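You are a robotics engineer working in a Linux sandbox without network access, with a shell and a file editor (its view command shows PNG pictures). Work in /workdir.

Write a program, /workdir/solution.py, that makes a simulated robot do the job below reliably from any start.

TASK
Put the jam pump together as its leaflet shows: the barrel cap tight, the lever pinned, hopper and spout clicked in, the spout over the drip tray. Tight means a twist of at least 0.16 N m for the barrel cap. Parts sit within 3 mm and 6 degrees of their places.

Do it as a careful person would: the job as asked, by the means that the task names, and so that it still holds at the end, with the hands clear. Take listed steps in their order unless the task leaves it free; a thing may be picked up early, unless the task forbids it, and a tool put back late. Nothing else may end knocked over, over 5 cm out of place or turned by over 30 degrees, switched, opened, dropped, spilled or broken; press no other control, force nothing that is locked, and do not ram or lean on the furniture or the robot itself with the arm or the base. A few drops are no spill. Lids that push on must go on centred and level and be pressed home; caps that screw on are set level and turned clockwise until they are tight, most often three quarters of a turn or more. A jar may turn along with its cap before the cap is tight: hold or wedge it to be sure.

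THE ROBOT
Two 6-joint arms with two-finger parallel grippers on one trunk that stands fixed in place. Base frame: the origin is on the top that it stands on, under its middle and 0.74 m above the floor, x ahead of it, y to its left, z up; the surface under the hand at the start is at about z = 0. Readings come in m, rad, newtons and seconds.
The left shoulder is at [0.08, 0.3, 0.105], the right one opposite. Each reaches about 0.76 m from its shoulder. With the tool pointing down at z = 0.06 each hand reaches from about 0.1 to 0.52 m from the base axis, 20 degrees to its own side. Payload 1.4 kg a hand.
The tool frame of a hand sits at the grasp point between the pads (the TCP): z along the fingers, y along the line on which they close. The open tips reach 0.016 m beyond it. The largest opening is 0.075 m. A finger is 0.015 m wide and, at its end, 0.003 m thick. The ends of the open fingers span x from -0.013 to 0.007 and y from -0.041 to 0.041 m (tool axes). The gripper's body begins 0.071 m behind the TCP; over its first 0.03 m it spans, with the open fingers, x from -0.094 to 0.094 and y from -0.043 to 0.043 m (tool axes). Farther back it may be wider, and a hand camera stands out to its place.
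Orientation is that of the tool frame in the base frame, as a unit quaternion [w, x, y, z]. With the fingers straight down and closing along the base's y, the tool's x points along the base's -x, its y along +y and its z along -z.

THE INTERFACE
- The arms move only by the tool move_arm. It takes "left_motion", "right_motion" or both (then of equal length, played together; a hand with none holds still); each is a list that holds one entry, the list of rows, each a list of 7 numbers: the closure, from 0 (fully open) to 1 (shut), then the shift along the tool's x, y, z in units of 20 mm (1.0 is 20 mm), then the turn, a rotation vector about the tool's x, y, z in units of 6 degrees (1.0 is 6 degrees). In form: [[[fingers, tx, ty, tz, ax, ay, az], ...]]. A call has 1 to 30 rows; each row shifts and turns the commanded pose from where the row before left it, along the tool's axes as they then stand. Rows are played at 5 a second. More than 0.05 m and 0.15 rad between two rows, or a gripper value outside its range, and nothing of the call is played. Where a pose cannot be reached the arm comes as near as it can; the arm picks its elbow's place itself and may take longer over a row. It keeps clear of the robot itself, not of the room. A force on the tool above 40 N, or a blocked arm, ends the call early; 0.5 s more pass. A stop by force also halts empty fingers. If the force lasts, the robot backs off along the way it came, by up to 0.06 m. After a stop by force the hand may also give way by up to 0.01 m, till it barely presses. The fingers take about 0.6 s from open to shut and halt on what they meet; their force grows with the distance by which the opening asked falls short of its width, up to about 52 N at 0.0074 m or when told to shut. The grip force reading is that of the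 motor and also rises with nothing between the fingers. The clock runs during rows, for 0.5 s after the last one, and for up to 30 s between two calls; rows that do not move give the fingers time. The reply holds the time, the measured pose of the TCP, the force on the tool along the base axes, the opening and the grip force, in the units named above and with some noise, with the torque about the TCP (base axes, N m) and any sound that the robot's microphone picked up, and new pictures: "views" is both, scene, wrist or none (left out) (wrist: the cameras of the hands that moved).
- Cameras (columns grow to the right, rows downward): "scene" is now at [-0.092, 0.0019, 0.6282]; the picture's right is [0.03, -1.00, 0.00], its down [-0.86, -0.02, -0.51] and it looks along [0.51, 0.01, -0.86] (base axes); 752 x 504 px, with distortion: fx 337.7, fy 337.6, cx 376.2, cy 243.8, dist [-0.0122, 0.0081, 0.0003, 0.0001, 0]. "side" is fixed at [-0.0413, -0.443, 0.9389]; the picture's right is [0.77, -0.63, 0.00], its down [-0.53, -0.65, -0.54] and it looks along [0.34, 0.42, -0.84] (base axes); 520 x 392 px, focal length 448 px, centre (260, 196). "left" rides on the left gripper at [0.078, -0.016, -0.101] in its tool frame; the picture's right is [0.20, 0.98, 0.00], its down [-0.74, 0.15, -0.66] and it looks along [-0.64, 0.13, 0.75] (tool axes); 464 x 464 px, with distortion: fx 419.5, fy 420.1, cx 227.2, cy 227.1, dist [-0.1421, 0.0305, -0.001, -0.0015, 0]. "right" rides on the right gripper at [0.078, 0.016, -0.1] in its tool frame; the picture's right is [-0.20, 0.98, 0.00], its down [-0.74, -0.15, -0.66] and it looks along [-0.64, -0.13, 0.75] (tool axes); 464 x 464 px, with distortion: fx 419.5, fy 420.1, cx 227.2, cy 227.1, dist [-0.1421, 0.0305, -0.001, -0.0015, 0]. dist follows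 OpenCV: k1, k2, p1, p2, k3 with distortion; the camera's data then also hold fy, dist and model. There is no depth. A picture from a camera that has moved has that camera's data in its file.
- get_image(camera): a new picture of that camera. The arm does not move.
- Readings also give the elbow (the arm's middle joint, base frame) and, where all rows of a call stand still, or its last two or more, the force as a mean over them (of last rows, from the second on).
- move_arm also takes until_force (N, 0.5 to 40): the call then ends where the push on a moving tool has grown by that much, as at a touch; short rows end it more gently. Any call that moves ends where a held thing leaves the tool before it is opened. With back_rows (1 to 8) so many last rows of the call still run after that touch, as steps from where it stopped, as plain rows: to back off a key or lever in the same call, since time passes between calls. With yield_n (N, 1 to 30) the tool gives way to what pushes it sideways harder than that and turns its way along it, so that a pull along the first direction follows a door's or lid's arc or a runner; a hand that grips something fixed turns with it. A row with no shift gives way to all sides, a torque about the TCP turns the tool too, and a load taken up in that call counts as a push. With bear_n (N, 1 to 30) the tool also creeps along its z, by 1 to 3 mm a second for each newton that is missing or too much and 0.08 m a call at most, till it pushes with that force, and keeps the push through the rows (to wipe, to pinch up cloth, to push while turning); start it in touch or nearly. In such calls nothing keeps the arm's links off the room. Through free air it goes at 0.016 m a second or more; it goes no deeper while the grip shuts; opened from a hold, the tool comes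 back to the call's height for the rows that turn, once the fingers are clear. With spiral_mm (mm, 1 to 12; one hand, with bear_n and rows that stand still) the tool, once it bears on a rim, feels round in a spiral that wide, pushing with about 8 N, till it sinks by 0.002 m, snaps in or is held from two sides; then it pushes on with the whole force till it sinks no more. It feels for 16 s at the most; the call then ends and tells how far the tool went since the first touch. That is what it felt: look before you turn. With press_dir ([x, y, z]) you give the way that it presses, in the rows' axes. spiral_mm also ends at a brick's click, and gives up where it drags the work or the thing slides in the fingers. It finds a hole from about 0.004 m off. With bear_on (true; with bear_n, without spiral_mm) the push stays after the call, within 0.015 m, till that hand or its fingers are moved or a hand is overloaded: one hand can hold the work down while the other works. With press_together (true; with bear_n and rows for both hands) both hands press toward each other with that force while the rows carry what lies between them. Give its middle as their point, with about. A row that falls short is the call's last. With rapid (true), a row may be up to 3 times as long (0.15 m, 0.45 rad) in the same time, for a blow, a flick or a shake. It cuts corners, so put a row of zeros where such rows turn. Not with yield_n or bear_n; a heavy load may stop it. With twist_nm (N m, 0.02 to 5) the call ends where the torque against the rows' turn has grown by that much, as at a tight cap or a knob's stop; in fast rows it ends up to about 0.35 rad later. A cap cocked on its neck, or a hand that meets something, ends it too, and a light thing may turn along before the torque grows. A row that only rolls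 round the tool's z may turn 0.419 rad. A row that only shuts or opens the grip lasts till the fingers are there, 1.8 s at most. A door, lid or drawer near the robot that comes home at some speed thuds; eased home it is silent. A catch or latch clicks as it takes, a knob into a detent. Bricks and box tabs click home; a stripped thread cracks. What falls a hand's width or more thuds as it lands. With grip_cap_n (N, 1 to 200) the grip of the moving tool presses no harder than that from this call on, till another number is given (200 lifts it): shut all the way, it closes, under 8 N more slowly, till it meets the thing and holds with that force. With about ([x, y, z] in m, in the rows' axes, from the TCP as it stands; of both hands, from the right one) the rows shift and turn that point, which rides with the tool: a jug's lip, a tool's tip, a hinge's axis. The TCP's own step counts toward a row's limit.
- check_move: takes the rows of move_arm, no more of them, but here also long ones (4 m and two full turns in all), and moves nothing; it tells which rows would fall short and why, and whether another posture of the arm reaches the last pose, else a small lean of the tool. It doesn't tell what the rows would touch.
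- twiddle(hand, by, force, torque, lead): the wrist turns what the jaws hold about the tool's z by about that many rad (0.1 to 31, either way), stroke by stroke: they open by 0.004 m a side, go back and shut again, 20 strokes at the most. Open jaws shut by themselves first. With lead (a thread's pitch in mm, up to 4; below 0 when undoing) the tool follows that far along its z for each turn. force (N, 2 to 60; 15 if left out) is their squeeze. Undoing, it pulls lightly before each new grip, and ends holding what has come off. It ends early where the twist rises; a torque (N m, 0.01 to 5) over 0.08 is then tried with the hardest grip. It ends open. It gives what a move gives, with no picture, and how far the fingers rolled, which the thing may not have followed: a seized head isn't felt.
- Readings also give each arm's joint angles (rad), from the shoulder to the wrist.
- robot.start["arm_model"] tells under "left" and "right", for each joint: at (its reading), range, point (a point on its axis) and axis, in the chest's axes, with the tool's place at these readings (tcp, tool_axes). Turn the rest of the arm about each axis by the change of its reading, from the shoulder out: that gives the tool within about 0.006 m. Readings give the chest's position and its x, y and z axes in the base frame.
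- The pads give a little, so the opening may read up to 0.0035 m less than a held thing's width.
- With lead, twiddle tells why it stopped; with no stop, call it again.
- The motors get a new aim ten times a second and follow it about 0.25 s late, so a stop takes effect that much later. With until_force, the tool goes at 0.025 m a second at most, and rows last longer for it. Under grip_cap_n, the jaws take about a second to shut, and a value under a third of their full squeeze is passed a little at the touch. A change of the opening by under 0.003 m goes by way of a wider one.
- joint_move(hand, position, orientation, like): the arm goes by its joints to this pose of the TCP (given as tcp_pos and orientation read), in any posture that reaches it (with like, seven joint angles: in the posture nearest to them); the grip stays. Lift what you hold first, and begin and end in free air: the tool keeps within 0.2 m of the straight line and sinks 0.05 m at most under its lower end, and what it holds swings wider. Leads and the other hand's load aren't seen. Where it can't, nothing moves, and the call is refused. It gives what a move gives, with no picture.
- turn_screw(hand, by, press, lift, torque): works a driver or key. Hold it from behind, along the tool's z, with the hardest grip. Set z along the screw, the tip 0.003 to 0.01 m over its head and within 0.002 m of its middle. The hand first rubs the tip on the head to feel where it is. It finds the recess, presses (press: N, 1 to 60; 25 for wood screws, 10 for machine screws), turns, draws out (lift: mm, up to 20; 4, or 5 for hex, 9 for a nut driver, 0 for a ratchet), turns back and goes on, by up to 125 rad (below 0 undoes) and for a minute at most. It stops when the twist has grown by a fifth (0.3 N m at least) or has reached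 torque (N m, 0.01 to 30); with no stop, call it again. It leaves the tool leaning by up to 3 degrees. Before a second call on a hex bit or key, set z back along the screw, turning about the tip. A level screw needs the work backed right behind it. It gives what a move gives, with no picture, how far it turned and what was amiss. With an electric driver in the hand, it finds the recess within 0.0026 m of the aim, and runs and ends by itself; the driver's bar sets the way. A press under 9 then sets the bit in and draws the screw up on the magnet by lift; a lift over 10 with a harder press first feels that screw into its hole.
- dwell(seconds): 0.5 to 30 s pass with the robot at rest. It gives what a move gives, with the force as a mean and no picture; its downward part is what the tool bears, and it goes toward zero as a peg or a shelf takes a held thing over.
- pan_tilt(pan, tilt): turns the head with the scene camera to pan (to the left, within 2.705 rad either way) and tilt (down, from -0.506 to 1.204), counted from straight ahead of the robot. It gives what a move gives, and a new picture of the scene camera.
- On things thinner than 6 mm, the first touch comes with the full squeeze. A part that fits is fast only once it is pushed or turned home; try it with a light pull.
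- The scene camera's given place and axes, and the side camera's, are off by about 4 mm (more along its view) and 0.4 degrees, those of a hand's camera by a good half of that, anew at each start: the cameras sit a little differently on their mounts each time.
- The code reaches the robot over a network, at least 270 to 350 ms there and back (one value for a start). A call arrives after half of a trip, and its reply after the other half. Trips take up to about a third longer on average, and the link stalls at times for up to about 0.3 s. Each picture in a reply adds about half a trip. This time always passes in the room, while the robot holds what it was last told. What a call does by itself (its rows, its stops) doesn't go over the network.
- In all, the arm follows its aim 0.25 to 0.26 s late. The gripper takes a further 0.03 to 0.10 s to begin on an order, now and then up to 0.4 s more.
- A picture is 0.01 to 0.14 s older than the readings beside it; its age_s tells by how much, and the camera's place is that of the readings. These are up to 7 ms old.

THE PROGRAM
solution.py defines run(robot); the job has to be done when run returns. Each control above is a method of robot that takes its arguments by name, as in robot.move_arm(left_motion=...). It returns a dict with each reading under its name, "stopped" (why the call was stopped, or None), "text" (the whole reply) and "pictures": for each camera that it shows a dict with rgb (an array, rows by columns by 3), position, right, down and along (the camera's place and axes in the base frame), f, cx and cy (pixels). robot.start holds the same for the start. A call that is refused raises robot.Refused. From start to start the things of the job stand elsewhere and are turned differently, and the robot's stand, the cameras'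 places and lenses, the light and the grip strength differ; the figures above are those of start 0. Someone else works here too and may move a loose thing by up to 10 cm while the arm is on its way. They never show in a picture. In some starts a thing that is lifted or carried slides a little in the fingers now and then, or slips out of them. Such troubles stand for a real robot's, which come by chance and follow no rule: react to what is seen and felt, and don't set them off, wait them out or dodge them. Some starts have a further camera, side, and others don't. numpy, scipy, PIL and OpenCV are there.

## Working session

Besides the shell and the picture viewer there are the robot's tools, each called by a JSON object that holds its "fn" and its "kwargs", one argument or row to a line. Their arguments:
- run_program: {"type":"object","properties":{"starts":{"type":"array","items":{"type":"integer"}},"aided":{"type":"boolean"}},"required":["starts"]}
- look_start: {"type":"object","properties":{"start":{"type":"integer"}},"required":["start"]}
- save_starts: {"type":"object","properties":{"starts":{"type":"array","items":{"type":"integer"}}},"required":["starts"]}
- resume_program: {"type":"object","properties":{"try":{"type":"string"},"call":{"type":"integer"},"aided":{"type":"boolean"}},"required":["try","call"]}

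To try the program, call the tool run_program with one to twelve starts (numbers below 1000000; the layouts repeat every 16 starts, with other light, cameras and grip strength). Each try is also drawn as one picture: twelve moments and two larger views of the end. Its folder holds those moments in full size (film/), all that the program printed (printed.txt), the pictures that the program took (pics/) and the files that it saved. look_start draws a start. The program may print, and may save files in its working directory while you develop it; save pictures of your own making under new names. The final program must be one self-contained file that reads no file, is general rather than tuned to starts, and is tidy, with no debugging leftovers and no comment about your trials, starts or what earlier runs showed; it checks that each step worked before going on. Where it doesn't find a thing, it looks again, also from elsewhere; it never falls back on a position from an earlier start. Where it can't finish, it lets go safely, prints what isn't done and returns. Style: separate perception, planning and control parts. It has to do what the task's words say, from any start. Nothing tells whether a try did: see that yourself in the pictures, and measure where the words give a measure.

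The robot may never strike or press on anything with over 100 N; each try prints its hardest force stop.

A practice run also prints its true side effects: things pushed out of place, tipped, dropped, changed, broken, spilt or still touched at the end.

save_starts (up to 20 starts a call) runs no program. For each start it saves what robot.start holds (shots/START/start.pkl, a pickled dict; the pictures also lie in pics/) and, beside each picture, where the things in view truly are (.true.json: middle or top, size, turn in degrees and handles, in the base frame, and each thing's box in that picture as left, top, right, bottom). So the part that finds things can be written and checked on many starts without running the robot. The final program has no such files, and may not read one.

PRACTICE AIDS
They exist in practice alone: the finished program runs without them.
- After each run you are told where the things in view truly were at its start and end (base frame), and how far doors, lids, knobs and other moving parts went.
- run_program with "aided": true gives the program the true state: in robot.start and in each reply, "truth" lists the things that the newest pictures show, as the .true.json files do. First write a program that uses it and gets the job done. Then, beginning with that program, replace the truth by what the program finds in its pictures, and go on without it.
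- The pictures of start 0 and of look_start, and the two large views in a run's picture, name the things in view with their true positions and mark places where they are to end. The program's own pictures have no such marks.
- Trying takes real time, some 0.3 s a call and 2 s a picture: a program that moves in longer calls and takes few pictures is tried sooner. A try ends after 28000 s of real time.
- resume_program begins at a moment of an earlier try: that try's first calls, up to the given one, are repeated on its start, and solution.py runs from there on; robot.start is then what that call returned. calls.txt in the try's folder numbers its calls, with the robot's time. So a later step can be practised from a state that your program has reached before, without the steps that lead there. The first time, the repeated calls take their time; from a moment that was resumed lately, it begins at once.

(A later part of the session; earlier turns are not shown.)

```bash
cd /workdir && cat src/60_job.py | head -330
```

```text
# ======================================================================================
# Control, part 2: taking, carrying and fitting parts
# ======================================================================================

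FEELING_FORCE, RESTING_FORCE = 2.5, 1.5
SEARCH = [(0.0, 0.0)] * 2 + [(radius * math.sin(2 * math.pi * k / count), radius * math.cos(2 * math.pi * k / count))
                             for radius, order in ((0.002, (0, 3, 1, 4, 2, 5)), (0.0038, range(8)))
                             for count in [len(order)] for k in order]
THREAD_PITCH, CAP_RELEASE = 0.002, 0.064
SEATED_TWIST, TIGHT_TWIST, TIGHTENING_TWIST, TIGHTENING_GRIP = 0.16, 0.28, 0.5, 45.0


class Gone(Trouble):
    """A part is not where it was believed to be."""

    def __init__(self, name):
        super().__init__(f"the {name} is not where it was")
        self.name = name


class Hands:
    """The moves that the job is made of, each guided and checked by the hand's camera."""

    def __init__(self, link, planner, tracker):
        self.link, self.arms, self.belief, self.planner, self.tracker = link, link.arms, link.belief, planner, tracker

    def route(self, hand, goal):
        arm, name = self.arms[hand], self.belief.held(hand)
        load = apply(self.belief.local(name), SHAPES[name].cloud) if name else None
        return PathFinder(self.planner.room(hand), arm.q, goal, arm.width, load).find()

    def travel(self, hand, goal):
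        waypoints = self.route(hand, goal)
        if waypoints is None:
            raise Trouble(f"the {hand} arm finds no free way")
        self.arms[hand].follow(waypoints)

    def park(self, hand):
        if np.abs(self.arms[hand].q - PARKED).max() > 0.05:
            self.travel(hand, PARKED)

    def reach(self, hand, tool, alone=True):
        if alone:
            self.park(OTHER[hand])
        goal = self.arms[hand].model.joints(tool)
        if joint_margin(goal[None])[0] < 0.02:
            raise Trouble(f"the {hand} arm does not reach")
        self.travel(hand, goal)
        self.arms[hand].anchor()

    def _close_in(self, move, up):
        """Brings the open fingers round the part, down the direction up, looking at it again on the way."""
        arm, name, belief = self.arms[move.hand], move.step.name, self.belief
        if belief.parents[name] is None:
            belief.loosen(name, lying_spread(name, belief.where(name), 3, 3))
        height = STANDOFF
        for _ in range(6):
            picture, before = arm.look(), move.tool(belief.where(name))
            if not self.tracker.follow(picture, name) and self.tracker.misses(picture, name):
                raise Gone(name)
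            self.tracker.follow_all(picture, (name,))
            if gap(before, move.tool(belief.where(name)))[0] < (0.006 if height == STANDOFF else 0.003):
                height = 0.02 if height == STANDOFF else 0.0
            arm.way_out = (STANDOFF - height) * up
            arm.settle(shifted(move.tool(belief.where(name)), height * up), tolerance=0.8 * MM + 0.06 * height)
            if not height:
                return
        raise Gone(name)

    def take(self, move):
        """Grasps a part on the table, on the pump or in the other hand, and finds how it sits in the fingers."""
        arm, step, belief = self.arms[move.hand], move.step, self.belief
        giver, up = OTHER[move.hand], EZ
        if move.meeting is not None:
            self.reach(giver, move.meeting @ inv(belief.local(step.name)))
            self.look_at_load(giver)
            up = belief.where(step.name)[:3, 2]
        arm.open(move.opening)
        self.reach(move.hand, shifted(move.tool(belief.where(step.name)), STANDOFF * up), alone=move.meeting is None)
        self._close_in(move, up)
        offset = log6(inv(arm.tool) @ belief.where(step.name) @ move.turn @ move.grasp)
        if not arm.shut(step.squeeze, step.width):
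            arm.open(move.opening)
            raise Gone(step.name)
        sits = exp6(offset * (1, 0, 1, 0, 1, 0)) @ inv(move.grasp)
        belief.put(step.name, move.hand, sits, slide_spread(sits, 1.0, 2.0) + spread(0.3, 1.0))
        if move.meeting is not None:
            arm.way_out, self.arms[giver].way_out = None, -STANDOFF * self.arms[giver].tool[:3, 2]
            self.arms[giver].open(self.arms[giver].width + 0.014)
            self.arms[giver].withdraw()
        if not self.finishes_in_place(step):
            arm.withdraw()
        self.look_at_load(move.hand)

    def finishes_in_place(self, step):
        """A part that is in its opening stays there, unless its catch has to be set anew."""
        return step.has_entered(self.belief) and not step.clicks

    def look_at_load(self, hand):
        """Takes a picture and finds the held part in it, allowing for a slide in the fingers."""
        picture = self.arms[hand].look()
        self.tracker.follow_held(picture, self.belief.held(hand))
        return picture

    def push(self, hand, goal, point, way, inside, most):
        """Feeds a point of the tool toward where goal puts it, till it clicks or is stuck; gently till it is inside."""
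        arm, force, resting, clicks = self.arms[hand], 0.0, RESTING_FORCE, STEP[self.belief.held(hand)].clicks
        short = (apply(goal, point) - apply(arm.tool, point)) @ way
        if clicks:
            self.link.catch = None
        for _ in range(60):
            stride = 0.008 if 0.012 < short < inside else 0.003
            reached = arm.bear(shifted(goal, (stride - short) * way), point, force * way)
            before, short = short, (apply(goal, point) - apply(reached, point)) @ way
            limit = most if short < inside else FEELING_FORCE
            if clicks and self.link.catch == "shut":
                arm.bear(reached, point, resting * way)
                if self.link.catch == "shut":
                    return
                resting += RESTING_FORCE
                continue
            if short < -0.008 or (before - short < 0.25 * stride and force >= limit):
                break
            if before - short < 0.25 * stride:
                force = min(limit, max(force + FEELING_FORCE, 1.4 * force))
        arm.relax()

    def let_go(self, hand, parent, away):
        """Opens the fingers as far as there is room, and draws the hand back; the part now hangs on parent."""
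        arm, name = self.arms[hand], self.belief.held(hand)
        tool, stays = arm.tool, inv(self.belief.where(parent)) @ self.belief.where(name)
        arm.way_out = away
        arm.open(max(self.planner.rater(hand, STEP[name]).widest(tool, away), arm.width + 0.003))
        self.belief.put(name, parent, stays, spread(1.5, 2))
        arm.settle(tool, tolerance=MM)
        arm.withdraw()

    def leave_on_pump(self, hand, step):
        self.let_go(hand, "base", -(step.hollow + step.entry + 0.02) * self.belief.where("base")[:3, :3] @ step.way)

    def lay_down(self, hand, rest):
        """Sets the held part on the table."""
        arm, name, belief = self.arms[hand], self.belief.held(hand), self.belief
        _, turns = self.planner.rater(hand, STEP[name]).picks(rest, STEP[name].loose, grasp=inv(belief.local(name)))
        rest = rest @ turns[0]
        self.reach(hand, shifted(rest @ inv(belief.local(name)), STANDOFF * EZ))
        self.look_at_load(hand)
        goal, arm.way_out = rest @ inv(belief.local(name)), STANDOFF * EZ
        arm.settle(shifted(goal, 0.006 * EZ), tolerance=1.5 * MM)
        self.push(hand, goal, np.zeros(3), -EZ, 0.0, FEELING_FORCE)
        self.let_go(hand, None, STANDOFF * EZ)
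        frame = flat_pose(*belief.where(name)[:2, 3], yaw_of(belief.where(name)))
        belief.put(name, None, frame, lying_spread(name, frame, 3, 4))
        self.tracker.follow(arm.look(), name)

    def lower(self, hand):
        """Sets the held part down on whatever lies under it."""
        arm = self.arms[hand]
        with contextlib.suppress(Trouble):
            self.push(hand, shifted(arm.tool, -arm.tool[2, 3] * EZ), np.zeros(3), -EZ, 1.0, FEELING_FORCE)
        self.let_go(hand, None, STANDOFF * EZ)

    def insert(self, hand, step):
        """Brings the held part to its place on the pump and feeds it in, feeling round for the opening if need be.

        Returns how far it stays short of its goal.
        """
        arm, belief, base = self.arms[hand], self.belief, self.belief.where("base")
        in_place, across = self.finishes_in_place(step), np.array([EX, np.cross(step.way, EX)])
        if in_place:
            place = min(step.goal @ step.goal_turns, key=lambda frame: gap(base @ frame, belief.where(step.name))[1])
        else:
            place = step.goal @ self.planner.rater(hand, step).places(base, inv(belief.local(step.name)))[1][0]

        def aim(offset=(0, 0)):
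            frame, sits = belief.where("base"), belief.local(step.name)
            return frame @ shifted(place, offset @ across) @ inv(sits), apply(sits, step.tip), frame[:3, :3] @ step.way

        def line_up(offset, clear, looks):
            for _ in range(looks):
                picture = self.look_at_load(hand)
                self.tracker.follow(picture, "base")
                self.tracker.follow_all(picture, ("base", step.name))
                goal, point, way = aim(offset)
                miss = arm.miss(shifted(goal, -clear * way), point, way)
                arm.settle(shifted(goal, -clear * way), point, way)
                if miss < 0.8 * MM:
                    return

        goal, _, way = aim()
        if not in_place:
            self.reach(hand, shifted(goal, -(step.entry + 0.03) * way))
        clear, jams, arm.way_out = step.entry, 0, -(step.entry + 0.01) * way
        for tries, offset in enumerate(SEARCH):
            if tries or not in_place:
                line_up(offset, clear, 3 if tries < 2 else 1)
            goal, point, way = aim(offset)
            if not step.push:
                arm.glide(goal)
                return 0.0
            self.push(hand, goal, point, way, step.inside, step.push)
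            if step.clicks and self.link.catch == "shut":
                return 0.0
            self.look_at_load(hand)
            goal, point, way = aim()
            short = (apply(goal, point) - apply(arm.tool, point)) @ way
            if short < step.entered:
                return short
            jams += short < step.inside
            clear = step.entry if short < step.inside else min(step.entry, short + 0.005)
            arm.glide(shifted(arm.tool, (short - clear) * way))
            if jams > 3:
                break
        raise Trouble(f"the {step.name} does not go in")

    def seat_lever(self, hand, step):
        """Lowers the lever into the fork a little short of its place, and slides it back against the stop."""
        arm, back = self.arms[hand], self.belief.where("base")[:3, 0]
        short = self.insert(hand, dataclasses.replace(step, goal=shifted(step.goal, -LEVER_SHORT * EX)))
        hinge = self.belief.local(step.name)[:3, 3]
        self.push(hand, shifted(arm.tool, LEVER_SHORT * back), hinge, back, 0.0, FEELING_FORCE)
        return short

    def screw_on(self, hand, step):
        """Turns the cap clockwise, stroke by stroke, till it is tight."""
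        arm, belief, rater = self.arms[hand], self.belief, self.planner.rater(hand, step)
        sits, base = belief.local(step.name), belief.where("base")
        point, height = sits[:3, 3], (inv(base) @ arm.tool @ sits)[2, 3]

        def arc(stride):
            """Tool poses round the cap's axis, from where the hand is to as far as it gets."""
            cap = base @ flat_pose(*step.goal[:2, 3], yaw_of(inv(base) @ arm.tool @ sits), max(height, step.home[2, 3]))
            tools = np.array([cap @ turn(EZ, k * stride) @ inv(sits) for k in range(int(2.6 / abs(stride)))])
            return tools[:1 + np.argmin(np.r_[rater.rate(tools[1:, None], CAP_RELEASE) > 0.2, False])]

        def regrip(force, most):
            arm.relax()
            arm.open(CAP_RELEASE)
            arm.sweep(arc(7 * DEG)[:most], point, np.zeros(3))
            arm.settle(arc(DEG)[0], tolerance=MM)
            if not arm.shut(force, step.width):
                raise Trouble("the fingers lost the cap")

        def bears_twist():
            """Twists with a hard grip; the cap is tight if the twist builds up instead of turning it on."""
            regrip(TIGHTENING_GRIP, 7)
            borne = 0
            for _ in range(16):
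                arm.bear(arc(DEG)[0], point, -2 * EZ, -TIGHTENING_TWIST * EZ)
                borne += arm.twist > TIGHT_TWIST
                if borne == 3:
                    return True
            return False

        arm.lag.unload()
        for _ in range(20):
            tools = arc(-4 * DEG)
            for first in range(0, len(tools), 12):
                stop = arm.sweep(tools[first:first + 12], point, -3 * EZ, twist_nm=0.35)
                height -= THREAD_PITCH * len(tools[first:first + 12]) * 4 / 360
                if stop or arm.twist > SEATED_TWIST:
                    if bears_twist():
                        return arm.relax()
                    break
            regrip(step.squeeze, None)
        raise Trouble("the cap does not get tight")

    def fit(self, hand, step):
        """Puts the held part on the pump and makes it fast; returns whether it felt and sounded so."""
        short = self.seat_lever(hand, step) if step.name == "lever" else self.insert(hand, step)
        home = self.link.catch == "shut" if step.clicks else short < 0.004
        if not home and not step.has_entered(self.belief):
            raise Trouble(f"the {step.name} sticks on its way in")
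        if home and step.name == "cap":
            self.screw_on(hand, step)
        self.leave_on_pump(hand, step)
        return home and self.link.catch != "open"

    def put_aside(self, hand, rest):
        name = self.belief.held(hand)
        if name == "spout":
            goal = inv(self.belief.where("base")) @ rest
            self.insert(hand, dataclasses.replace(STEP[name], goal=goal, push=FEELING_FORCE))
            self.leave_on_pump(hand, STEP[name])
        else:
            self.lay_down(hand, rest)


# ======================================================================================
# Control, part 3: moving the cameras to find things and to check them
# ======================================================================================

HEAD_VIEWS = ((0.0, 0.95), (0.6, 1.1), (-0.6, 1.1))  # pan from the pump's bearing, and tilt
FIRST_RISE = np.array([-0.03, 0.0, 0.15])


class Scout:
    """Aims the head and the hands' cameras."""

    def __init__(self, hands, finder):
        self.hands, self.finder, self.link, self.belief = hands, finder, hands.link, hands.belief
        self.arms, self.planner, self.tracker, self.lenses = hands.arms, hands.planner, hands.tracker, {}

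    def _park(self):
        with self._wary():
            for hand in HANDS:
                self.hands.park(hand)

    def _open(self, hand):
        """Takes empty fingers out of their camera's view."""
        if self.arms[hand].width < FULL_OPENING - MM and not self.belief.held(hand):
            self.arms[hand].open(FULL_OPENING)

    def _head_picture(self, pan, tilt):
        picture = Picture(self.link.call("pan_tilt", pan=pan, tilt=tilt)["pictures"]["scene"], "scene camera")
        self.belief.nominal["head"] = picture.frame
        picture.blocked = arms_mask(picture, self.belief)
        return picture

    def _head_pictures(self):
        """Pictures across the table, the first of them round the pump."""
        x, y = self.belief.where("base")[:2, 3]
        return (self._head_picture(math.atan2(y, x + 0.09) + pan, tilt) for pan, tilt in HEAD_VIEWS)

    def _look(self, hand, views):
        """A picture from the first of the views to which there is a way, or None."""
        self.hands.park(OTHER[hand])
        waypoints = next(filter(None, (self.hands.route(hand, q) for q in views[:3])), None)
        if waypoints is None:
            return None
```

```bash
cd /workdir && cat src/60_job.py | tail -n +331
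```

```text
        self.arms[hand].follow(waypoints)
        self._open(hand)
        picture = self.arms[hand].look()
        picture.blocked |= arms_mask(picture, self.belief)
        self.tracker.follow(picture, "base", least_points=80)
        self.tracker.follow_all(picture, ("base",))
        return picture

    def _camera(self, hand, q):
        return self.belief.arm(hand).tool(q) @ self.belief.local(hand + " camera")

    def _wary(self):
        return self.planner.wary_of(self.finder.missing, self.finder.upset)

    def wake(self):
        """Finds how the hands' cameras sit, and takes the hands up and out of the head's view."""
        for hand, arm in self.arms.items():
            self._open(hand)
            self.lenses[hand] = arm.look()
            self.tracker.follow_fingers(copy.copy(self.lenses[hand]), hand)
            arm.way_out = FIRST_RISE
            arm.withdraw()

    def survey(self):
        """Finds the pump and the parts, gauges both arms on the pump, and notes what else is in the way."""
        self._park()
        pictures = (self._head_picture(pan, tilt) for tilt in (0.95, 0.7, 1.15) for pan in (0, 0.5, -0.5))
        if "base" not in self.belief.parents and not any(map(self.finder.find_base, pictures)):
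            raise Trouble("the pump's base is nowhere to be seen")
        overviews = []
        for picture in self._head_pictures():
            for name in ("base", "leaflet"):
                self.tracker.follow(picture, name, least_points=60)
            self.finder.scan(picture)
            overviews.append(picture)
        for hand in HANDS:
            self._gauge(hand)
        self._look_closer(14)
        for picture in overviews:
            self.belief.nominal["head"] = picture.frame
            self.planner.clutter += self.finder.search(picture).clutter()
        return True

    def _gauge(self, hand, count=6):
        """Looks at the pump's base from the postures that tell most about the arm's errors."""
        middle, scale = apply(self.belief.where("base"), (0.02, 0, 0.06)), np.linalg.inv(spread(0.6, 0.2))
        with self._wary():
            views = self.planner.views(hand, middle, 0.2, 0.33)
            views = (views if len(views) > 20 else self.planner.views(hand, middle, 0.3, 0.55))[:80]
            for _ in range(min(count, len(views))):
                spreads = [self.belief.expect(hand + " camera", "base", {hand: q})[1] for q in views]
                travel = np.abs(views - self.arms[hand].q).max(1)
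                gains = np.linalg.slogdet(np.eye(6) + scale @ spreads)[1] - 0.3 * travel
                views = views[np.argsort(gains)[::-1]]
                self._look(hand, views)
                views = views[1:]

    def _look_closer(self, most):
        """Takes a hand's camera to wherever a missing part is likeliest, till all are found."""
        for _ in range(most):
            if not self.finder.missing:
                return
            with self._wary():
                focus, (points, chances), options = self.finder.focus(), self.finder.targets(), []
                near = np.linalg.norm(points - focus, axis=1) < 0.2
                for hand, farthest in itertools.product(HANDS, (0.3, CLOSE)):
                    for q in self.planner.views(hand, focus, farthest - 0.12, farthest, 0.6)[:20]:
                        clarity = self.finder.clarity(self.lenses[hand], self._camera(hand, q), points[near])
                        options.append((clarity @ chances[near], hand, q))
                options.sort(key=lambda option: -option[0])
                picture = options and self._look(options[0][1], [q for _, hand, q in options if hand == options[0][1]])
            if picture:
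                self.finder.scan(picture)
            self.finder.give_up_on(focus)

    def glance(self):
        """Checks that the loose parts still lie where they did."""
        self.finder.check(next(self._head_pictures()))

    def search(self):
        """Looks for the missing parts, first with the head and then from close by."""
        self._park()
        for picture in self._head_pictures():
            self.finder.check(picture)
            self.finder.scan(picture)
        self._look_closer(10)
        self.finder.has_new_loss = False

    def _views_of(self, step, hand):
        """Pictures of a part's place on the pump: from where the given hand is, and then from several sides."""
        if hand:
            picture = self.arms[hand].look()
            self.tracker.follow(picture, "base")
            yield picture
        points, taken = apply(self.belief.where("base") @ step.home, SHAPES[step.name].cloud), []
        target = points.mean(0)
        options = [(each, q, self._camera(each, q)) for each in HANDS
                   for q in self.planner.views(each, target, 0.15, 0.3, 1.05 if step.name == "ball" else 0.45)[:40]]

        def worth(option):
            eye = option[2][:3, 3]
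            shown = self.finder.clarity(self.lenses[option[0]], option[2], points, step.name, -MM).mean()
            slant, novelty = self._slant(step, eye), sum(np.linalg.norm(eye - other) for other in taken)
            return shown + novelty + 0.2 * (option[0] == hand) - 2 * np.linalg.norm(eye - target) \
                + (0.5 * slant if step.name == "ball" else -3 * max(0.0, slant - 0.72))

        for _ in range(min(3, len(options))):
            options.sort(key=worth, reverse=True)
            picture = self._look(options[0][0], [q for each, q, _ in options if each == options[0][0]])
            taken.append(options.pop(0)[2][:3, 3])
            if picture:
                yield picture

    def _slant(self, step, eye):
        """How nearly, from 0 to 1, an eye looks along the way on which a part goes in."""
        middle = np.mean(SHAPES[step.name].bounds, 0)
        return abs(unit(apply(inv(self.belief.where("base") @ step.home), eye) - middle) @ step.way)

    def _seating(self, picture, step, slack):
        """By how much a picture speaks for a part's being home rather than short of it; None if it shows neither."""
        poses, scores = self.tracker.fits_on_pump(picture, step.name, *step.seatings())
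        colours = self.finder.colour_shares(picture, step.name, self.belief.where("base") @ poses)
        scores -= 0.5 * np.maximum(0.7 - colours, 0)
        if scores.max() < LEAST_SUPPORT:
            return None
        self.belief.put(step.name, "base", poses[scores.argmax()], spread(1.2, 1.5))
        if self._slant(step, self.belief.where(picture.camera)[:3, 3]) > 0.9:
            return 0.0
        at_home = np.array([step.is_home(placed, slack) for placed in poses])
        too_deep = np.array([step.misfit(placed)[0] + step.sinks < -0.002 for placed in poses])
        return scores[at_home].max(initial=CHANCE_SUPPORT) - scores[~at_home & ~too_deep].max(initial=CHANCE_SUPPORT)

    def inspect(self, step, hand=None, slack=1.0):
        """Whether a part sits at its place on the pump; None if it does not show there."""
        belief, margins, is_askew = self.belief, [], False
        if step.name == "ball":
            belief.put(step.name, "base", step.home, spread(0.5, 0.01))
            return any(map(self.finder.shows_ball, self._views_of(step, hand))) or None
        for picture in self._views_of(step, hand):
            margin = self._seating(picture, step, slack)
            if margin is not None:
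                margins.append(margin)
                if not -0.15 < sum(margins) < 0.05:
                    break
            elif not margins:
                belief.loosen(step.name, spread(3.0, 4.0))
                is_askew |= bool(self.tracker.follow(picture, step.name, least_points=40, least_support=0.7))
        return sum(margins) > -0.04 if margins else False if is_askew else None


# ======================================================================================
# The job
# ======================================================================================

MOST_TROUBLES, MOST_MOVES = 8, 18


class Job:
    """Works through the leaflet, and starts a step afresh whenever something goes wrong."""

    def __init__(self, robot):
        self.belief = Belief()
        self.link, self.planner, tracker = Link(robot, self.belief), Planner(self.belief), Tracker(self.belief)
        self.hands, self.finder = Hands(self.link, self.planner, tracker), Finder(self.belief, tracker)
        self.scout, self.to_do = Scout(self.hands, self.finder), list(STEPS)
        self.fittings = 0           # how often the present part has seemed to go home
        self.pinching = None        # the hand that has picked up a toppled part
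        self.grasp_failed = False   # whether there was trouble since the last grasp

    def run(self):
        try:
            self.scout.wake()
            self._persist(self.scout.survey)
            while self.to_do:
                self.fittings = 0
                self._persist(functools.partial(self._advance, self.to_do[0]))
                self.to_do.pop(0)
            print("The jam pump is put together.")
        except Trouble as trouble:
            print(f"Stopped, because {trouble}. Not done: {', '.join(step.name for step in self.to_do)}.")
        self._finish()

    def _persist(self, action):
        """Repeats an action till it reports success."""
        troubles = 0
        for _ in range(MOST_MOVES):
            try:
                self._recover()
                if action():
                    return
            except Trouble as trouble:
                troubles, self.grasp_failed = troubles + 1, True
                if troubles > MOST_TROUBLES:
                    raise
                print(f"Trying again: {trouble}.")
                if isinstance(trouble, Gone) and self.belief.parents.get(trouble.name) not in HANDS:
                    self.finder.lose(trouble.name)
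        raise Trouble("it takes too many moves")

    def _recover(self):
        """Frees the hands from wherever a trouble has left them; an empty hand goes first."""
        for hand in sorted(HANDS, key=lambda each: self.belief.held(each) is not None):
            arm, name = self.link.arms[hand], self.belief.held(hand)
            if name and STEP[name].has_entered(self.belief):
                self.hands.leave_on_pump(hand, STEP[name])
            elif name and not arm.grips:
                arm.open(arm.width + 0.006)
                self.finder.lose(name)
            elif arm.grips and not name:
                arm.open(arm.width + 0.014)
            if arm.way_out is not None:
                arm.relax()
                arm.withdraw()

    def _next_move(self, step):
        """A held part goes on to the pump, unless that has failed with this grasp; a pinched one changes hands."""
        name = next(filter(None, map(self.belief.held, HANDS)), None)
        if name is None:
            return self.planner.next_move(step)
        onward = functools.partial(self.planner.next_move, step)
        aside = functools.partial(self.planner.put_aside, STEP[name], self.belief.where(step.name)[:3, 3])
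        across = functools.partial(self.planner.hand_over, STEP[name])
        if self.belief.parents[name] == self.pinching:
            plans = [across]
        elif name != step.name:
            plans = [aside, across]
        else:
            plans = [aside, onward, across] if self.grasp_failed else [onward, across]
        return next((move for move in (plan() for plan in plans) if move.rating > 0), Move(STEP[name]))

    def _advance(self, step):
        """Makes one move toward a step; returns whether the step is then done."""
        self.scout.glance()
        if self.finder.has_new_loss or step.name in self.finder.missing:
            self.scout.search()
        if step.name in self.finder.missing and self._turns_up_in_place(step):
            return True
        move = self._next_move(step)
        if move.rating <= 0:
            raise Trouble(f"there is no way to move the {move.step.name}")
        if self.belief.parents[move.step.name] != move.hand:
            if move.meeting is None:
                self.pinching = None if move.carries else move.hand
            self.hands.take(move)
            self.grasp_failed = False
        if move.rest is not None:
            self.hands.put_aside(move.hand, move.rest)
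        return move.carries and move.rest is None and self._fit(move.hand, step)

    def _turns_up_in_place(self, step):
        """Looks on the pump for a part that is not on the table; returns whether there is no more to do for it."""
        self.belief.put(step.name, "base", step.home, spread(3, 4))
        sits = self.scout.inspect(step)
        if sits is None and (not self.fittings or self.link.catch == "open"):
            raise Gone(step.name)
        if sits is None:
            print(f"The {step.name} went home by feel and lies nowhere else, but the cameras do not show it.")
        return sits is None or (sits and (self.fittings > 0 or not step.push))

    def _fit(self, hand, step):
        fast = self.hands.fit(hand, step)
        self.fittings += fast
        sits = self.scout.inspect(step, hand, 1.4 ** max(self.fittings - 1, 0))
        if sits is None:
            raise Gone(step.name)
        if not (sits and fast):
            raise Trouble(f"the {step.name} is not home")
        return True

    def _finish(self):
        """Puts down what is still held and takes the hands away."""
        for hand, last_try in itertools.product(HANDS, (False, True)):
            with contextlib.suppress(Trouble):
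                self._recover()
                name = self.belief.held(hand)
                move = name and self.planner.put_aside(STEP[name])
                if move and move.rating > 0 and not last_try:
                    self.hands.put_aside(hand, move.rest)
                elif move:
                    self.hands.lower(hand)
                self.hands.park(hand)


def run(robot):
    Job(robot).run()
```

```bash
cd /workdir && cat src/42_steps.py src/44_planner.py
```

```text
# ======================================================================================
# Planning, part 2: the leaflet's steps, and the grasps that serve for them
# ======================================================================================

DOWN = np.diag([-1.0, 1.0, -1.0])
PITCHES = np.arange(-20, 46, 5) * DEG
STANDOFF = 0.045


def turns_about(axis, point=(0, 0, 0), count=24):
    middle = pose(np.array(point) * MM)
    return np.array([middle @ turn(axis, 2 * math.pi * k / count) @ inv(middle) for k in range(count)])


ROUND, HALF_TURN, FIXED = turns_about(EZ), turns_about(EZ, count=2), turns_about(EZ, count=1)
ANY_WAY = np.array([spin @ pose(8 * MM * EZ) @ turn(EY, 20 * DEG - pitch) @ pose(-8 * MM * EZ)
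                    for spin in ROUND for pitch in PITCHES])


def grasps(point, floor, azimuths=(0,), pitches=PITCHES, worth=(1.0, 1.0)):
    """Tool poses in a part's frame, with their worth for carrying and for fitting it.

    The fingers point at point and end at the height floor.
    """
    out = []
    for azimuth, pitch in itertools.product(azimuths, pitches):
        axes = rot(EZ * azimuth * DEG) @ rot(-EY * pitch) @ DOWN
        height = floor + 16 * math.cos(pitch) + 7 * abs(math.sin(pitch))
        out.append((pose((point + axes[:, 2] * (height - point[2]) / axes[2, 2]) * MM, axes), worth))
    return out


def seat(place, height):
    return pose(np.array([*place, height]) * MM)


@dataclasses.dataclass
class Step:
    """How one part is held and where it goes; lengths in m, forces in N."""
    name: str
    goal: np.ndarray           # its pose in the base's frame
    entry: float               # how far before the goal it is still free of the pump
    inside: float              # how far before the goal it has surely found its opening
    grasps: list
    width: float               # its width between the pads
    turns: np.ndarray          # the turns that leave it as it lies
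    goal_turns: np.ndarray     # the turns that it may have at the goal
    squeeze: float = 20.0
    push: float = 4.0
    spare: float = 0.024       # how much wider than the part the fingers come down
    way: tuple = (0, 0, -1)    # the direction in which it goes in
    tip: tuple = (0, 0, 0)     # the point of it that meets the pump
    hollow: float = 0.0        # how far the fingers follow it into an opening
    sinks: float = 0.0         # how far beyond the goal it ends, by its weight or on its thread
    sticks: float = 0.006      # how far short of home it may stay when it is let go
    play: float = 0.0          # how far it may end turned about its way, in degrees
    perches: tuple = ()        # poses, from its home, in which it may rest on a rim instead
    clicks: bool = False

    @property
    def loose(self):
        return self.width + (0.004 if self.hollow else 0.009)

    @property
    def wide(self):
        return min(self.width + self.spare, FULL_OPENING)

    @property
    def entered(self):
        """How far before the goal it may be let go."""
        return min(self.inside, 0.012)

    @property
    def home(self):
        return shifted(self.goal, self.sinks * np.array(self.way))

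    def misfit(self, placed):
        """How far a pose in the base's frame is short of the goal, beside the way to it, and turned from it."""
        way, off = np.array(self.way), apply(placed, self.tip) - apply(self.goal, self.tip)
        if len(self.goal_turns) > 2:
            angle = math.acos(np.clip(way @ placed[:3, :3] @ way, -1, 1))
        else:
            angle = min(gap(self.goal @ spin, placed)[1] for spin in self.goal_turns)
        return -off @ way, np.linalg.norm(off - (off @ way) * way), angle

    def is_home(self, placed, slack):
        short, beside, angle = self.misfit(placed)
        middle = np.mean(SHAPES[self.name].bounds, 0)
        swung = abs(apply(inv(self.goal) @ placed, middle)[1]) if self.name == "lever" else 0.0
        return max(math.hypot(short + self.sinks, beside) / 0.003, swung / 0.002, angle / (5 * DEG)) < slack

    def seatings(self):
        """Poses at home and on the way there that the part may have been left in, and the covariance round each."""
        way, tip = np.array(self.way, float), pose(self.tip)
        spins = [tip @ turn(way, angle * DEG) @ inv(tip) for angle in {-self.play, 0, self.play}]
        places = [shifted(self.home @ spin, -short * MM * way) for short in range(0, round(self.sticks / MM) + 1, 3)
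                  for spin in spins] + [self.home @ perch for perch in self.perches]
        covariance = spread(0.6 + bool(self.sticks) * np.abs(way), 1.2 + 0.5 * self.play * np.abs(way))
        return np.array(places), adjoint(tip) @ covariance @ adjoint(tip).T

    def has_entered(self, belief):
        """Whether the part is so far in that it may be let go."""
        short, beside, angle = self.misfit(inv(belief.where("base")) @ belief.where(self.name))
        return -self.sinks - 0.01 < short < self.entered and beside < 0.005 and angle < 20 * DEG


TRAY_GRASPS = grasps((0, 47.6, 11), 5, (0, 180)) + grasps((25.6, 0, 11), 5, (90, -90))
TRAY_PERCHES = [pose(np.array([3.5 * x, 2.7 * y, 3.0]) * MM, rot(np.array([3.6 * y, -6.9 * x, 0]) * DEG))
                for x, y in ((1, 0), (-1, 0), (0, 1), (0, -1))]
LEVER_GRASPS = [grasp for x, worth in ((-55, 1.0), (-85, 0.7), (-30, 0.7), (-118, 0.45))
                for grasp in grasps((x, 0, 10), 3, (0, 180), worth=(worth, worth))]
PIN_GRASPS = grasps((0, -13, 9.5), 2.5, (90,)) + grasps((0, -13, 9.5), 2.5, (-90,), worth=(1.0, 0.7))
LEVER_SHORT = 0.004            # the lever comes down this far before the fork's rear stop
STEPS = [
    Step("tray", seat(TRAY_BAY, 11), 0.012, 0.003, TRAY_GRASPS, 0.0012, HALF_TURN, HALF_TURN, spare=0.016,
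         perches=TRAY_PERCHES),
    Step("ball", seat(NECK, 84), 0.016, 0.0, grasps((0, 0, 8), 2.2, pitches=[20 * DEG]), 0.016, ANY_WAY, ANY_WAY,
         squeeze=10, push=0, hollow=0.009, sinks=0.024),
    Step("cage", seat(NECK, 78), 0.019, 0.009, grasps((0, 0, 24), 16), 0.0118, ROUND, ROUND, hollow=0.005, sticks=0),
    Step("piston", seat(BARREL, 60), 0.057, 0.046, grasps((0, 0, 70), 59), 0.0099, ROUND, ROUND, squeeze=30, push=8,
         sticks=0),
    Step("cap", seat(BARREL, 105), 0.028, 0.0035, grasps((0, 0, 10), 3, pitches=PITCHES[7:13]), 0.0494, ROUND, ROUND,
         squeeze=16, sinks=0.006),
    Step("lever", seat(HINGE, 140), 0.030, 0.015, LEVER_GRASPS, 0.0117, FIXED, FIXED, squeeze=45,
         tip=(-0.01, 0, 0), sticks=0, play=3),
    Step("pin", seat((HINGE[0], -65.8), HINGE_HEIGHT - 9.5), 0.038, 0.028, PIN_GRASPS, 0.0205,
         FIXED, turns_about(EY, (0, 0, 9.5), 36), squeeze=35, push=16, way=(0, 1, 0), tip=(0, 0.03, 0.0095),
         sticks=0.021, play=20),
    Step("spout", seat(SOCKET, 62), 0.0175, 0.0063, grasps((0, 0, 30), 19, (0, 15, -15, 180, 165, -165)), 0.0218,
         FIXED, FIXED, squeeze=50, push=15, play=8, clicks=True),
    Step("hopper", seat(NECK, 78), 0.020, 0.009, grasps((0, 45, 96), 86, (0, 180)), 0.0042, ROUND, ROUND,
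         squeeze=52, push=15, spare=0.014, clicks=True),
    Step("lid", seat(NECK, 175), 0.0115, 0.003, grasps((0, 0, 28), 17), 0.0214, ROUND, ROUND, squeeze=30, push=10),
]
STEP = {step.name: step for step in STEPS}
SPOUT_RESTS = [STEP["spout"].goal @ turn(EZ, angle * DEG)
               for angle in (-30, 30, -50, 50, -70, 70, -90, -105, 140, 160, 180)]

# Where a toppled part can be pinched and still leave room for its usual grasp: the point, the part's axis there,
# whether the pads close along that axis rather than across it, and the width.
PINCHES = {"cage": [((0, 0, 2), EZ, False, 0.0348)],
           "piston": [((0, 0, 8), EZ, False, 0.0258), ((0, 0, 30), EZ, False, 0.0099)],
           "cap": [((0, 0, 8), EZ, False, 0.0494)],
           "lever": [((x, 0, 9), EZ, True, 0.0177) for x in (-15, -125)],
           "pin": [((0, 24, 9.5), EY, False, 0.0078)],
           "spout": [((-40, 0, 32), EX, False, 0.0069)],
           "hopper": [((0, 0, 9), EZ, False, 0.0536)]}


def pinch_steps(step, lying):
    """For each place at which the toppled part can be pinched from above, the step with such grasps."""
    for point, axis, along, width in PINCHES.get(step.name, ()):
        point, axis = apply(lying, np.array(point) * MM) / MM, lying[:3, :3] @ axis
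        heading = math.atan2(axis[1], axis[0]) / DEG
        azimuths = heading + np.arange(0, 360, 30 if abs(axis[2]) > 0.9 else 180) + 90 * along
        pinch = dataclasses.replace(step, width=width, spare=0.02, squeeze=35, hollow=0.0, turns=FIXED)
        fingers = arm_spheres("left", np.tile(np.eye(4), (7, 1, 1)), pinch.wide)[:FINGERS_END]
        tools = [inv(lying) @ tool for tool, _ in grasps(point, max(2.0, point[2] - 11), azimuths, PITCHES[::2])]
        gaps = [(SHAPES[step.name].distance(apply(tool, fingers)) - SPHERE_RADII[:FINGERS_END]).min() for tool in tools]
        pinch.grasps = [(tool, (1, 1)) for tool, room in zip(tools, gaps) if room > 0.004]
        if pinch.grasps and not (along and abs(axis[2]) > 0.4):
            yield pinch


# ======================================================================================
# Planning, part 3: choosing hands, grasps, resting places and views
# ======================================================================================

def lines(tools, direction, distances):
    """Poses (tools, distances, 4, 4) that lie so far along a direction from each tool pose."""
    out = np.repeat(tools[:, None], len(distances), 1)
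    out[..., :3, 3] += np.outer(distances, direction)
    return out


def leaned(tools, lean, opening):
    """The tool poses tipped sideways about the fingertips, and raised so that the lower tip is as high as before."""
    out = tools.copy()
    for tool, result in zip(tools, out) if lean else ():
        tips = pose(apply(tool, 0.011 * EZ))
        result[:] = tips @ turn(unit(np.cross(tool[:3, 1], EZ)), lean) @ inv(tips) @ tool
        result[2, 3] += max(0.0, opening / 2 * abs(math.sin(lean)) - MM)
    return out


def together(first, second):
    """The rating of two moves that both have to work."""
    worse = np.minimum(first, second)
    return worse + 0.08 * np.where(worse > 0, np.maximum(first, second), 0)


@dataclasses.dataclass
class Move:
    """One hand takes a part, unless it holds it already, and carries it to the pump or to a resting place."""
    step: Step
    rating: float = -9.0
    hand: str = None
    turn: np.ndarray = None     # the turn of the part's frame in which the grasp is given
    grasp: np.ndarray = None
    opening: float = 0.0
    lean: float = 0.0
    rest: np.ndarray = None
    meeting: np.ndarray = None  # where the other hand holds the part out
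    carries: bool = True

    def tool(self, lying):
        return leaned((lying @ self.turn @ self.grasp)[None], self.lean, self.opening)[0]


class GraspRater:
    """Rates ways of taking and placing a part with one hand; a rating above 0 is feasible, above 1 easy."""

    LEAST = np.array([0.0005, 0.006, 0.014])
    AMPLE = np.array([0.008, 0.026, 0.035])

    def __init__(self, room, step):
        self.room, self.step = room, step

    def rate(self, line, opening):
        q = self.room.model.joints(line)
        rating = np.full(len(line), -9.0)
        margin = (joint_margin(q).min(1) - 0.06) / 0.3
        able = margin > 0
        if able.any():
            gaps = self.room.clearances(q[able].reshape(-1, 6), opening, skip=(self.step.name,), low=True)
            gaps = gaps.reshape(able.sum(), -1, 3).min(1)
            shares = np.minimum(np.c_[(gaps - self.LEAST) / (self.AMPLE - self.LEAST), margin[able]], 1)
            ease = shares.mean(1) - 0.15 * np.abs(q[able, 0, 4:]).sum(1) - 0.5 * np.abs(line[able, 0, 2, 2] + 0.92)
            rating[able] = shares.min(1) * (1 + 0.5 * np.maximum(ease, 0))
        return rating

    def widest(self, tool, away):
        """The widest opening with which the hand can let go at a pose and draw away."""
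        line = lines(tool[None], away, (0, 0.3, 0.6))
        openings = () if self.step.hollow else np.linspace(self.step.wide, self.step.loose, 3, endpoint=False)
        return next((opening for opening in openings if self.rate(line, opening)[0] > 0.3), self.step.loose)

    def _best(self, frame, turns, grasp, purpose, rate):
        """For each of the part's grasps, or for the given one, its best rating over the part's turns, and that turn."""
        tools, worths = map(np.array, zip(*(self.step.grasps if grasp is None else [(grasp, (1, 1))])))
        ratings = rate((frame @ turns[None] @ tools[:, None]).reshape(-1, 4, 4)).reshape(len(tools), -1)
        return np.minimum(ratings.max(1), ratings.max(1) * worths[:, purpose]), turns[ratings.argmax(1)]

    def picks(self, lying, opening, lean=0.0, grasp=None):
        return self._best(lying, self.step.turns, grasp, 0, lambda tools: self.rate(
            lines(leaned(tools, lean, opening), EZ, (0, 0.015, 0.03, STANDOFF)), opening))

    def places(self, base, grasp=None):
        step = self.step
        back = step.hollow + np.array([0, 0.3, 0.6, 1.0]) * (step.entry + 0.03)
        return self._best(base @ step.goal, step.goal_turns, grasp, 1, lambda tools: self.rate(
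            lines(tools, -base[:3, :3] @ step.way, back), step.loose))


def hand_gaps(holder, holder_opening, tools, opening):
    """The room between a hand that holds a part and another at each of these poses, on their ways in and out."""
    def room(shape, shape_poses, spheres_opening, sphere_poses):
        centres = arm_spheres("left", np.tile(np.eye(4), (7, 1, 1)), spheres_opening)[:HAND_END]
        relative = np.linalg.inv(shape_poses) @ sphere_poses
        points = centres @ relative[..., :3, :3].swapaxes(-1, -2) + relative[..., None, :3, 3]
        gaps = shape.distance(points.reshape(-1, 3)).reshape(len(tools), -1, HAND_END) - SPHERE_RADII[:HAND_END]
        return (gaps - 0.008 * (np.arange(HAND_END) >= FINGERS_END)).min((1, 2))

    takers = lines(tools, EZ, (0, 0.02, STANDOFF, 0))
    holders = np.array([holder, holder, holder, holder @ pose(-0.025 * EZ)])
    return np.minimum(room(gripper_shape(holder_opening), holders, opening, takers),
                      room(gripper_shape(opening), takers, holder_opening, holders))


class Planner:
    """Decides on the next move toward a step, from what is believed about the room."""

    def __init__(self, belief):
        self.belief, self.clutter, self.doubts, self.random = belief, [], [], np.random.default_rng(0)

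    def room(self, hand, without=(), other_posture=None):
        room = Room(self.belief, hand, self.clutter, self.doubts, other_posture)
        for name in without:
            room.bodies.pop(name, None)
        return room

    @contextlib.contextmanager
    def wary_of(self, missing, upset):
        """Keeps the arms out of wherever the missing parts may be: on the table and, after a mishap, on the pump."""
        heights = {name: np.ptp(SHAPES[name].bounds, axis=0)[2] / MM for name in missing}
        if missing:
            self.doubts.append((Shape(), pose()))
            self.doubts[-1][0].box(-2000, 2000, -2000, 2000, -500, max(heights.values()))
        for name in upset.intersection(missing):
            on_deck, base = Shape(), self.belief.where("base")
            on_deck.box(-98, 98, -98, 98, 0, DECK_HEIGHT + heights[name])
            self.doubts += [(on_deck, base), (SHAPES[name], base @ STEP[name].home)]
        try:
            yield
        finally:
            self.doubts = []

    def rater(self, hand, step, without=()):
        return GraspRater(self.room(hand, without, PARKED), step)

    def _places(self, step):
        return {hand: self.rater(hand, step, (step.name,)).places(self.belief.where("base"))[0] for hand in HANDS}

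    def _takes(self, step, without=()):
        """Rows of each grasp's rating and turn, with hand, opening and lean; awkward ones only where needed."""
        holder, count = self.belief.parents[step.name], len(step.grasps)
        if holder in HANDS:
            return [(np.r_[np.full(count - 1, -9.0), 1.5], np.tile(np.eye(4), (count, 1, 1)), holder, 0.0, 0.0)]
        lying, out, narrow = self.belief.where(step.name), [], step.width + 0.014
        for opening, lean, worth in ((step.wide, 0, 1.0), (narrow, 0, 0.8), (narrow, 9, 0.7), (narrow, -9, 0.7)):
            if not out or max(row[0].max() for row in out) < worth:
                for hand in HANDS:
                    ratings, turns = self.rater(hand, step, without).picks(lying, opening, lean * DEG)
                    out.append((np.minimum(ratings, worth * ratings), turns, hand, opening, lean * DEG))
        return sorted(out, key=lambda row: -row[0].max())

    @staticmethod
    def _choose(step, takes, onward, rest=None):
        """The best of the takes, given for each hand how well each grasp serves afterwards."""
        best = Move(step)
        for ratings, turns, hand, opening, lean in takes:
            ratings = together(ratings, onward[hand])
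            k = ratings.argmax()
            if ratings[k] > best.rating:
                best = Move(step, ratings[k], hand, turns[k], step.grasps[k][0], opening, lean, rest)
        return best

    def resting_places(self, step, hand, away_from=None):
        """Free spots on the table, the roomiest and handiest first; the top-heavy spout rests in its socket."""
        if step.name == "spout":
            yield from (self.belief.where("base") @ rest for rest in SPOUT_RESTS)
            return
        room = self.room(hand, (step.name, "other arm", "other hand"))
        spots = np.array([(x, y, 0.012) for x in np.arange(0.13, 0.48, 0.02) for y in np.arange(-0.56, 0.57, 0.02)])
        low, high = SHAPES[step.name].bounds
        free = room.distance(spots) - min(0.04, (high - low)[:2].min() / 2)
        reach = np.array([np.linalg.norm(spots - arm_root(h), axis=1) for h in (hand, OTHER[hand])])
        score = np.minimum(free, 0.06) - 0.3 * np.abs(reach[0] - 0.32) - 0.1 * np.abs(reach[1] - 0.32)
        if away_from is not None:
            score -= np.linalg.norm(spots - away_from, axis=1) < 0.2
        middle = pose(-(low + high) / 2 * (1, 1, 0))
        for _ in range(8):
            x, y, _ = spot = spots[score.argmax()]
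            score[np.linalg.norm(spots - spot, axis=1) < 0.06] = -9
            for yaw in np.arange(1 if len(step.turns) > 2 else 12 // len(step.turns)) * math.pi / 6:
                frame = flat_pose(x, y, yaw) @ middle
                if room.distance(apply(frame, SHAPES[step.name].cloud)).min() > 0.022:
                    yield frame

    def _by_way_of_rest(self, step, takes, away_from=None):
        """The best move to a resting place from which the part can go to the pump, if need be by a second one."""
        raters, best, rests = [self.rater(hand, step, (step.name,)) for hand in HANDS], Move(step), []
        places = np.array(list(self._places(step).values()))

        def option(rest, there, onward):
            move = self._choose(step, takes, dict(zip(HANDS, there)), rest)
            move.rating = float(together(move.rating, onward))
            return max(best, move, key=lambda choice: choice.rating)

        for rest in self.resting_places(step, takes[0][2], away_from):
            there = np.array([rater.picks(rest, step.wide)[0] for rater in raters])
            rests.append((rest, there, together(there, places).max()))
            best = option(*rests[-1])
            if best.rating > min(takes[0][0].max(), 1.2) + 0.1:
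                break
        for rest, there, _ in rests if best.rating < 0.15 else ():
            best = option(rest, there, 0.5 * max(min(together(there, then).max(), onward) for _, then, onward in rests))
        return best

    def _handover(self, step, giver, hold, width):
        """The best way for the other hand to take over a part that the giver holds with the grasp hold."""
        taker, giver_model = OTHER[giver], self.belief.arm(giver)
        placing = self._places(step)[taker]
        takes = [(spin, grasp, max(rating, 0.4 * worth[0])) for spin in step.turns[::2]
                 for (grasp, worth), rating in zip(step.grasps, placing)]
        turns, grasps_, onward = map(np.array, zip(*takes))
        ratings = np.minimum(onward, (hand_gaps(hold, width + 0.012, turns @ grasps_, step.wide) - 0.002) / 0.012)
        kept = np.argsort(-ratings * self.random.uniform(0.7, 1, len(ratings)))[:30]
        middles = self.random.uniform((0.16, -0.16, 0.16), (0.42, 0.16, 0.36), (6000, 3))
        tools = np.tile(np.eye(4), (len(middles), 1, 1))
        tools[:, :3, :3], tools[:, :3, 3] = Rotation.random(len(middles), self.random).as_matrix(), middles
        q = giver_model.joints(tools)
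        fine = (joint_margin(q) > 0.25) & (joint_margin(giver_model.joints(tools @ pose(-STANDOFF * EZ))) > 0.15)
        fine[fine] = (self.room(giver, (step.name,), PARKED).clearances(q[fine], width) > (0.07, 0.04, 0.03)).all(1)
        meetings, q = tools[fine] @ inv(hold), q[fine]
        margins = joint_margin(self.belief.arm(taker).joints(meetings[:, None] @ (turns @ grasps_)[kept]))
        promise = np.minimum(margins / 0.4, ratings[kept]) + 0.2 * np.minimum(margins, 0.6) - meetings[:, None, 2, 3]
        best = Move(step)
        for m in np.argsort(-promise.max(1))[:25]:
            k = kept[promise[m].argmax()]
            rater = GraspRater(self.room(taker, (step.name, "other hand"), q[m]), step)
            line = lines((meetings[m] @ turns[k] @ grasps_[k])[None], meetings[m][:3, 2], (0, STANDOFF / 2, STANDOFF))
            rating = float(together(rater.rate(line, step.wide)[0], ratings[k])) - 0.3 * meetings[m][2, 3]
            if rating > best.rating:
                best = Move(step, rating, taker, turns[k], grasps_[k], step.wide, meeting=meetings[m], carries=False)
        return best

    def _pinch(self, step, without=()):
        """The best pinch of a toppled part from which the other hand can take it over."""
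        options, best = [], Move(step)
        for pinch in pinch_steps(step, self.belief.where(step.name)):
            for ratings, turns, hand, opening, lean in self._takes(pinch, without):
                options += [Move(pinch, ratings[k], hand, turns[k], pinch.grasps[k][0], opening, lean, carries=False)
                            for k in np.argsort(-ratings)[:3] if ratings[k] > 0]
        for move in sorted(options, key=lambda option: -option.rating)[:8]:
            if move.rating > best.rating + 0.2:
                move.rating = min(move.rating, self._handover(step, move.hand, move.grasp, move.step.width).rating)
                best = max(best, move, key=lambda choice: choice.rating)
        return best

    def _as_held(self, step):
        """The step with the present grasp as the last of its grasps, if a hand holds the part."""
        if self.belief.parents[step.name] not in HANDS:
            return step
        return dataclasses.replace(step, grasps=step.grasps + [(inv(self.belief.local(step.name)), (1, 1))])

    def _is_toppled(self, name):
        return name != "ball" and self.belief.parents[name] is None and tilt_of(self.belief.where(name)) > 25 * DEG

    def _reach(self, step, without=()):
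        """How well the part can be picked up."""
        steps = pinch_steps(step, self.belief.where(step.name)) if self._is_toppled(step.name) else [step]
        return max((self._takes(each, without)[0][0].max() for each in steps), default=-9.0)

    def _clearing(self, step):
        """A move that takes away a neighbour which keeps the fingers from the part, or None."""
        reach, here = self._reach(step), self.belief.where(step.name)[:3, 3]
        for other in self.belief.things() if reach < 0.25 else ():
            if other in STEP and other not in (step.name, "spout") and self.belief.parents[other] is None \
                    and np.linalg.norm(self.belief.where(other)[:3, 3] - here) < 0.2 and not self._is_toppled(other) \
                    and self._reach(step, (other,)) > max(reach, 0) + 0.25:
                aside = self.put_aside(STEP[other], here)
                if aside.rating > 0.2:
                    return aside
        return None

    def put_aside(self, step, away_from=None):
        step = self._as_held(step)
        return self._by_way_of_rest(step, self._takes(step), away_from)

    def hand_over(self, step):
        giver = self.belief.parents[step.name]
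        return self._handover(step, giver, inv(self.belief.local(step.name)), self.belief.openings[giver])

    def next_move(self, step):
        """The part goes straight to the pump if it can, else by way of a rest, or what blocks it is moved."""
        if self.belief.parents[step.name] is None:
            clearing = self._clearing(step)
            if clearing or self._is_toppled(step.name):
                return clearing or self._pinch(step)
        held = self._as_held(step)
        takes = self._takes(held)
        best = self._choose(held, takes, self._places(held))
        if best.rating < 0.45:
            resting = self._by_way_of_rest(held, takes)
            best = resting if resting.rating > best.rating + 0.25 or best.rating <= 0 else best
        return best

    def views(self, hand, target, nearest, farthest, lowest=0.3):
        """Free postures in which the hand's camera looks at a point from such a distance and at least so steeply."""
        room, cameras = self.room(hand, other_posture=PARKED), []
        heading = math.atan2(*(target - arm_root(hand))[1::-1])
        for distance, elevation, side, roll, nod in self.random.uniform(
                (nearest, lowest, -1.8, -1.2, 0.0), (farthest, 1.5, 1.8, 1.2, 0.25), (1500, 5)):
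            axes = rot(EZ * (heading + side)) @ rot(EY * (elevation + math.pi / 2))
            cameras.append(pose(target - distance * axes[:, 2], axes @ rot(EZ * (math.pi / 2 + roll)) @ rot(-EX * nod)))
        q = room.model.joints(np.array(cameras) @ inv(self.belief.local(hand + " camera")))
        q = q[joint_margin(q) > 0.12]
        if not len(q):
            return q
        clear = (room.clearances(q, FULL_OPENING) > (0.035, 0.04, 0.022)).all(1)
        return q[clear & (room.doubt_gaps(q, FULL_OPENING) > 0.035).all(1)]
```

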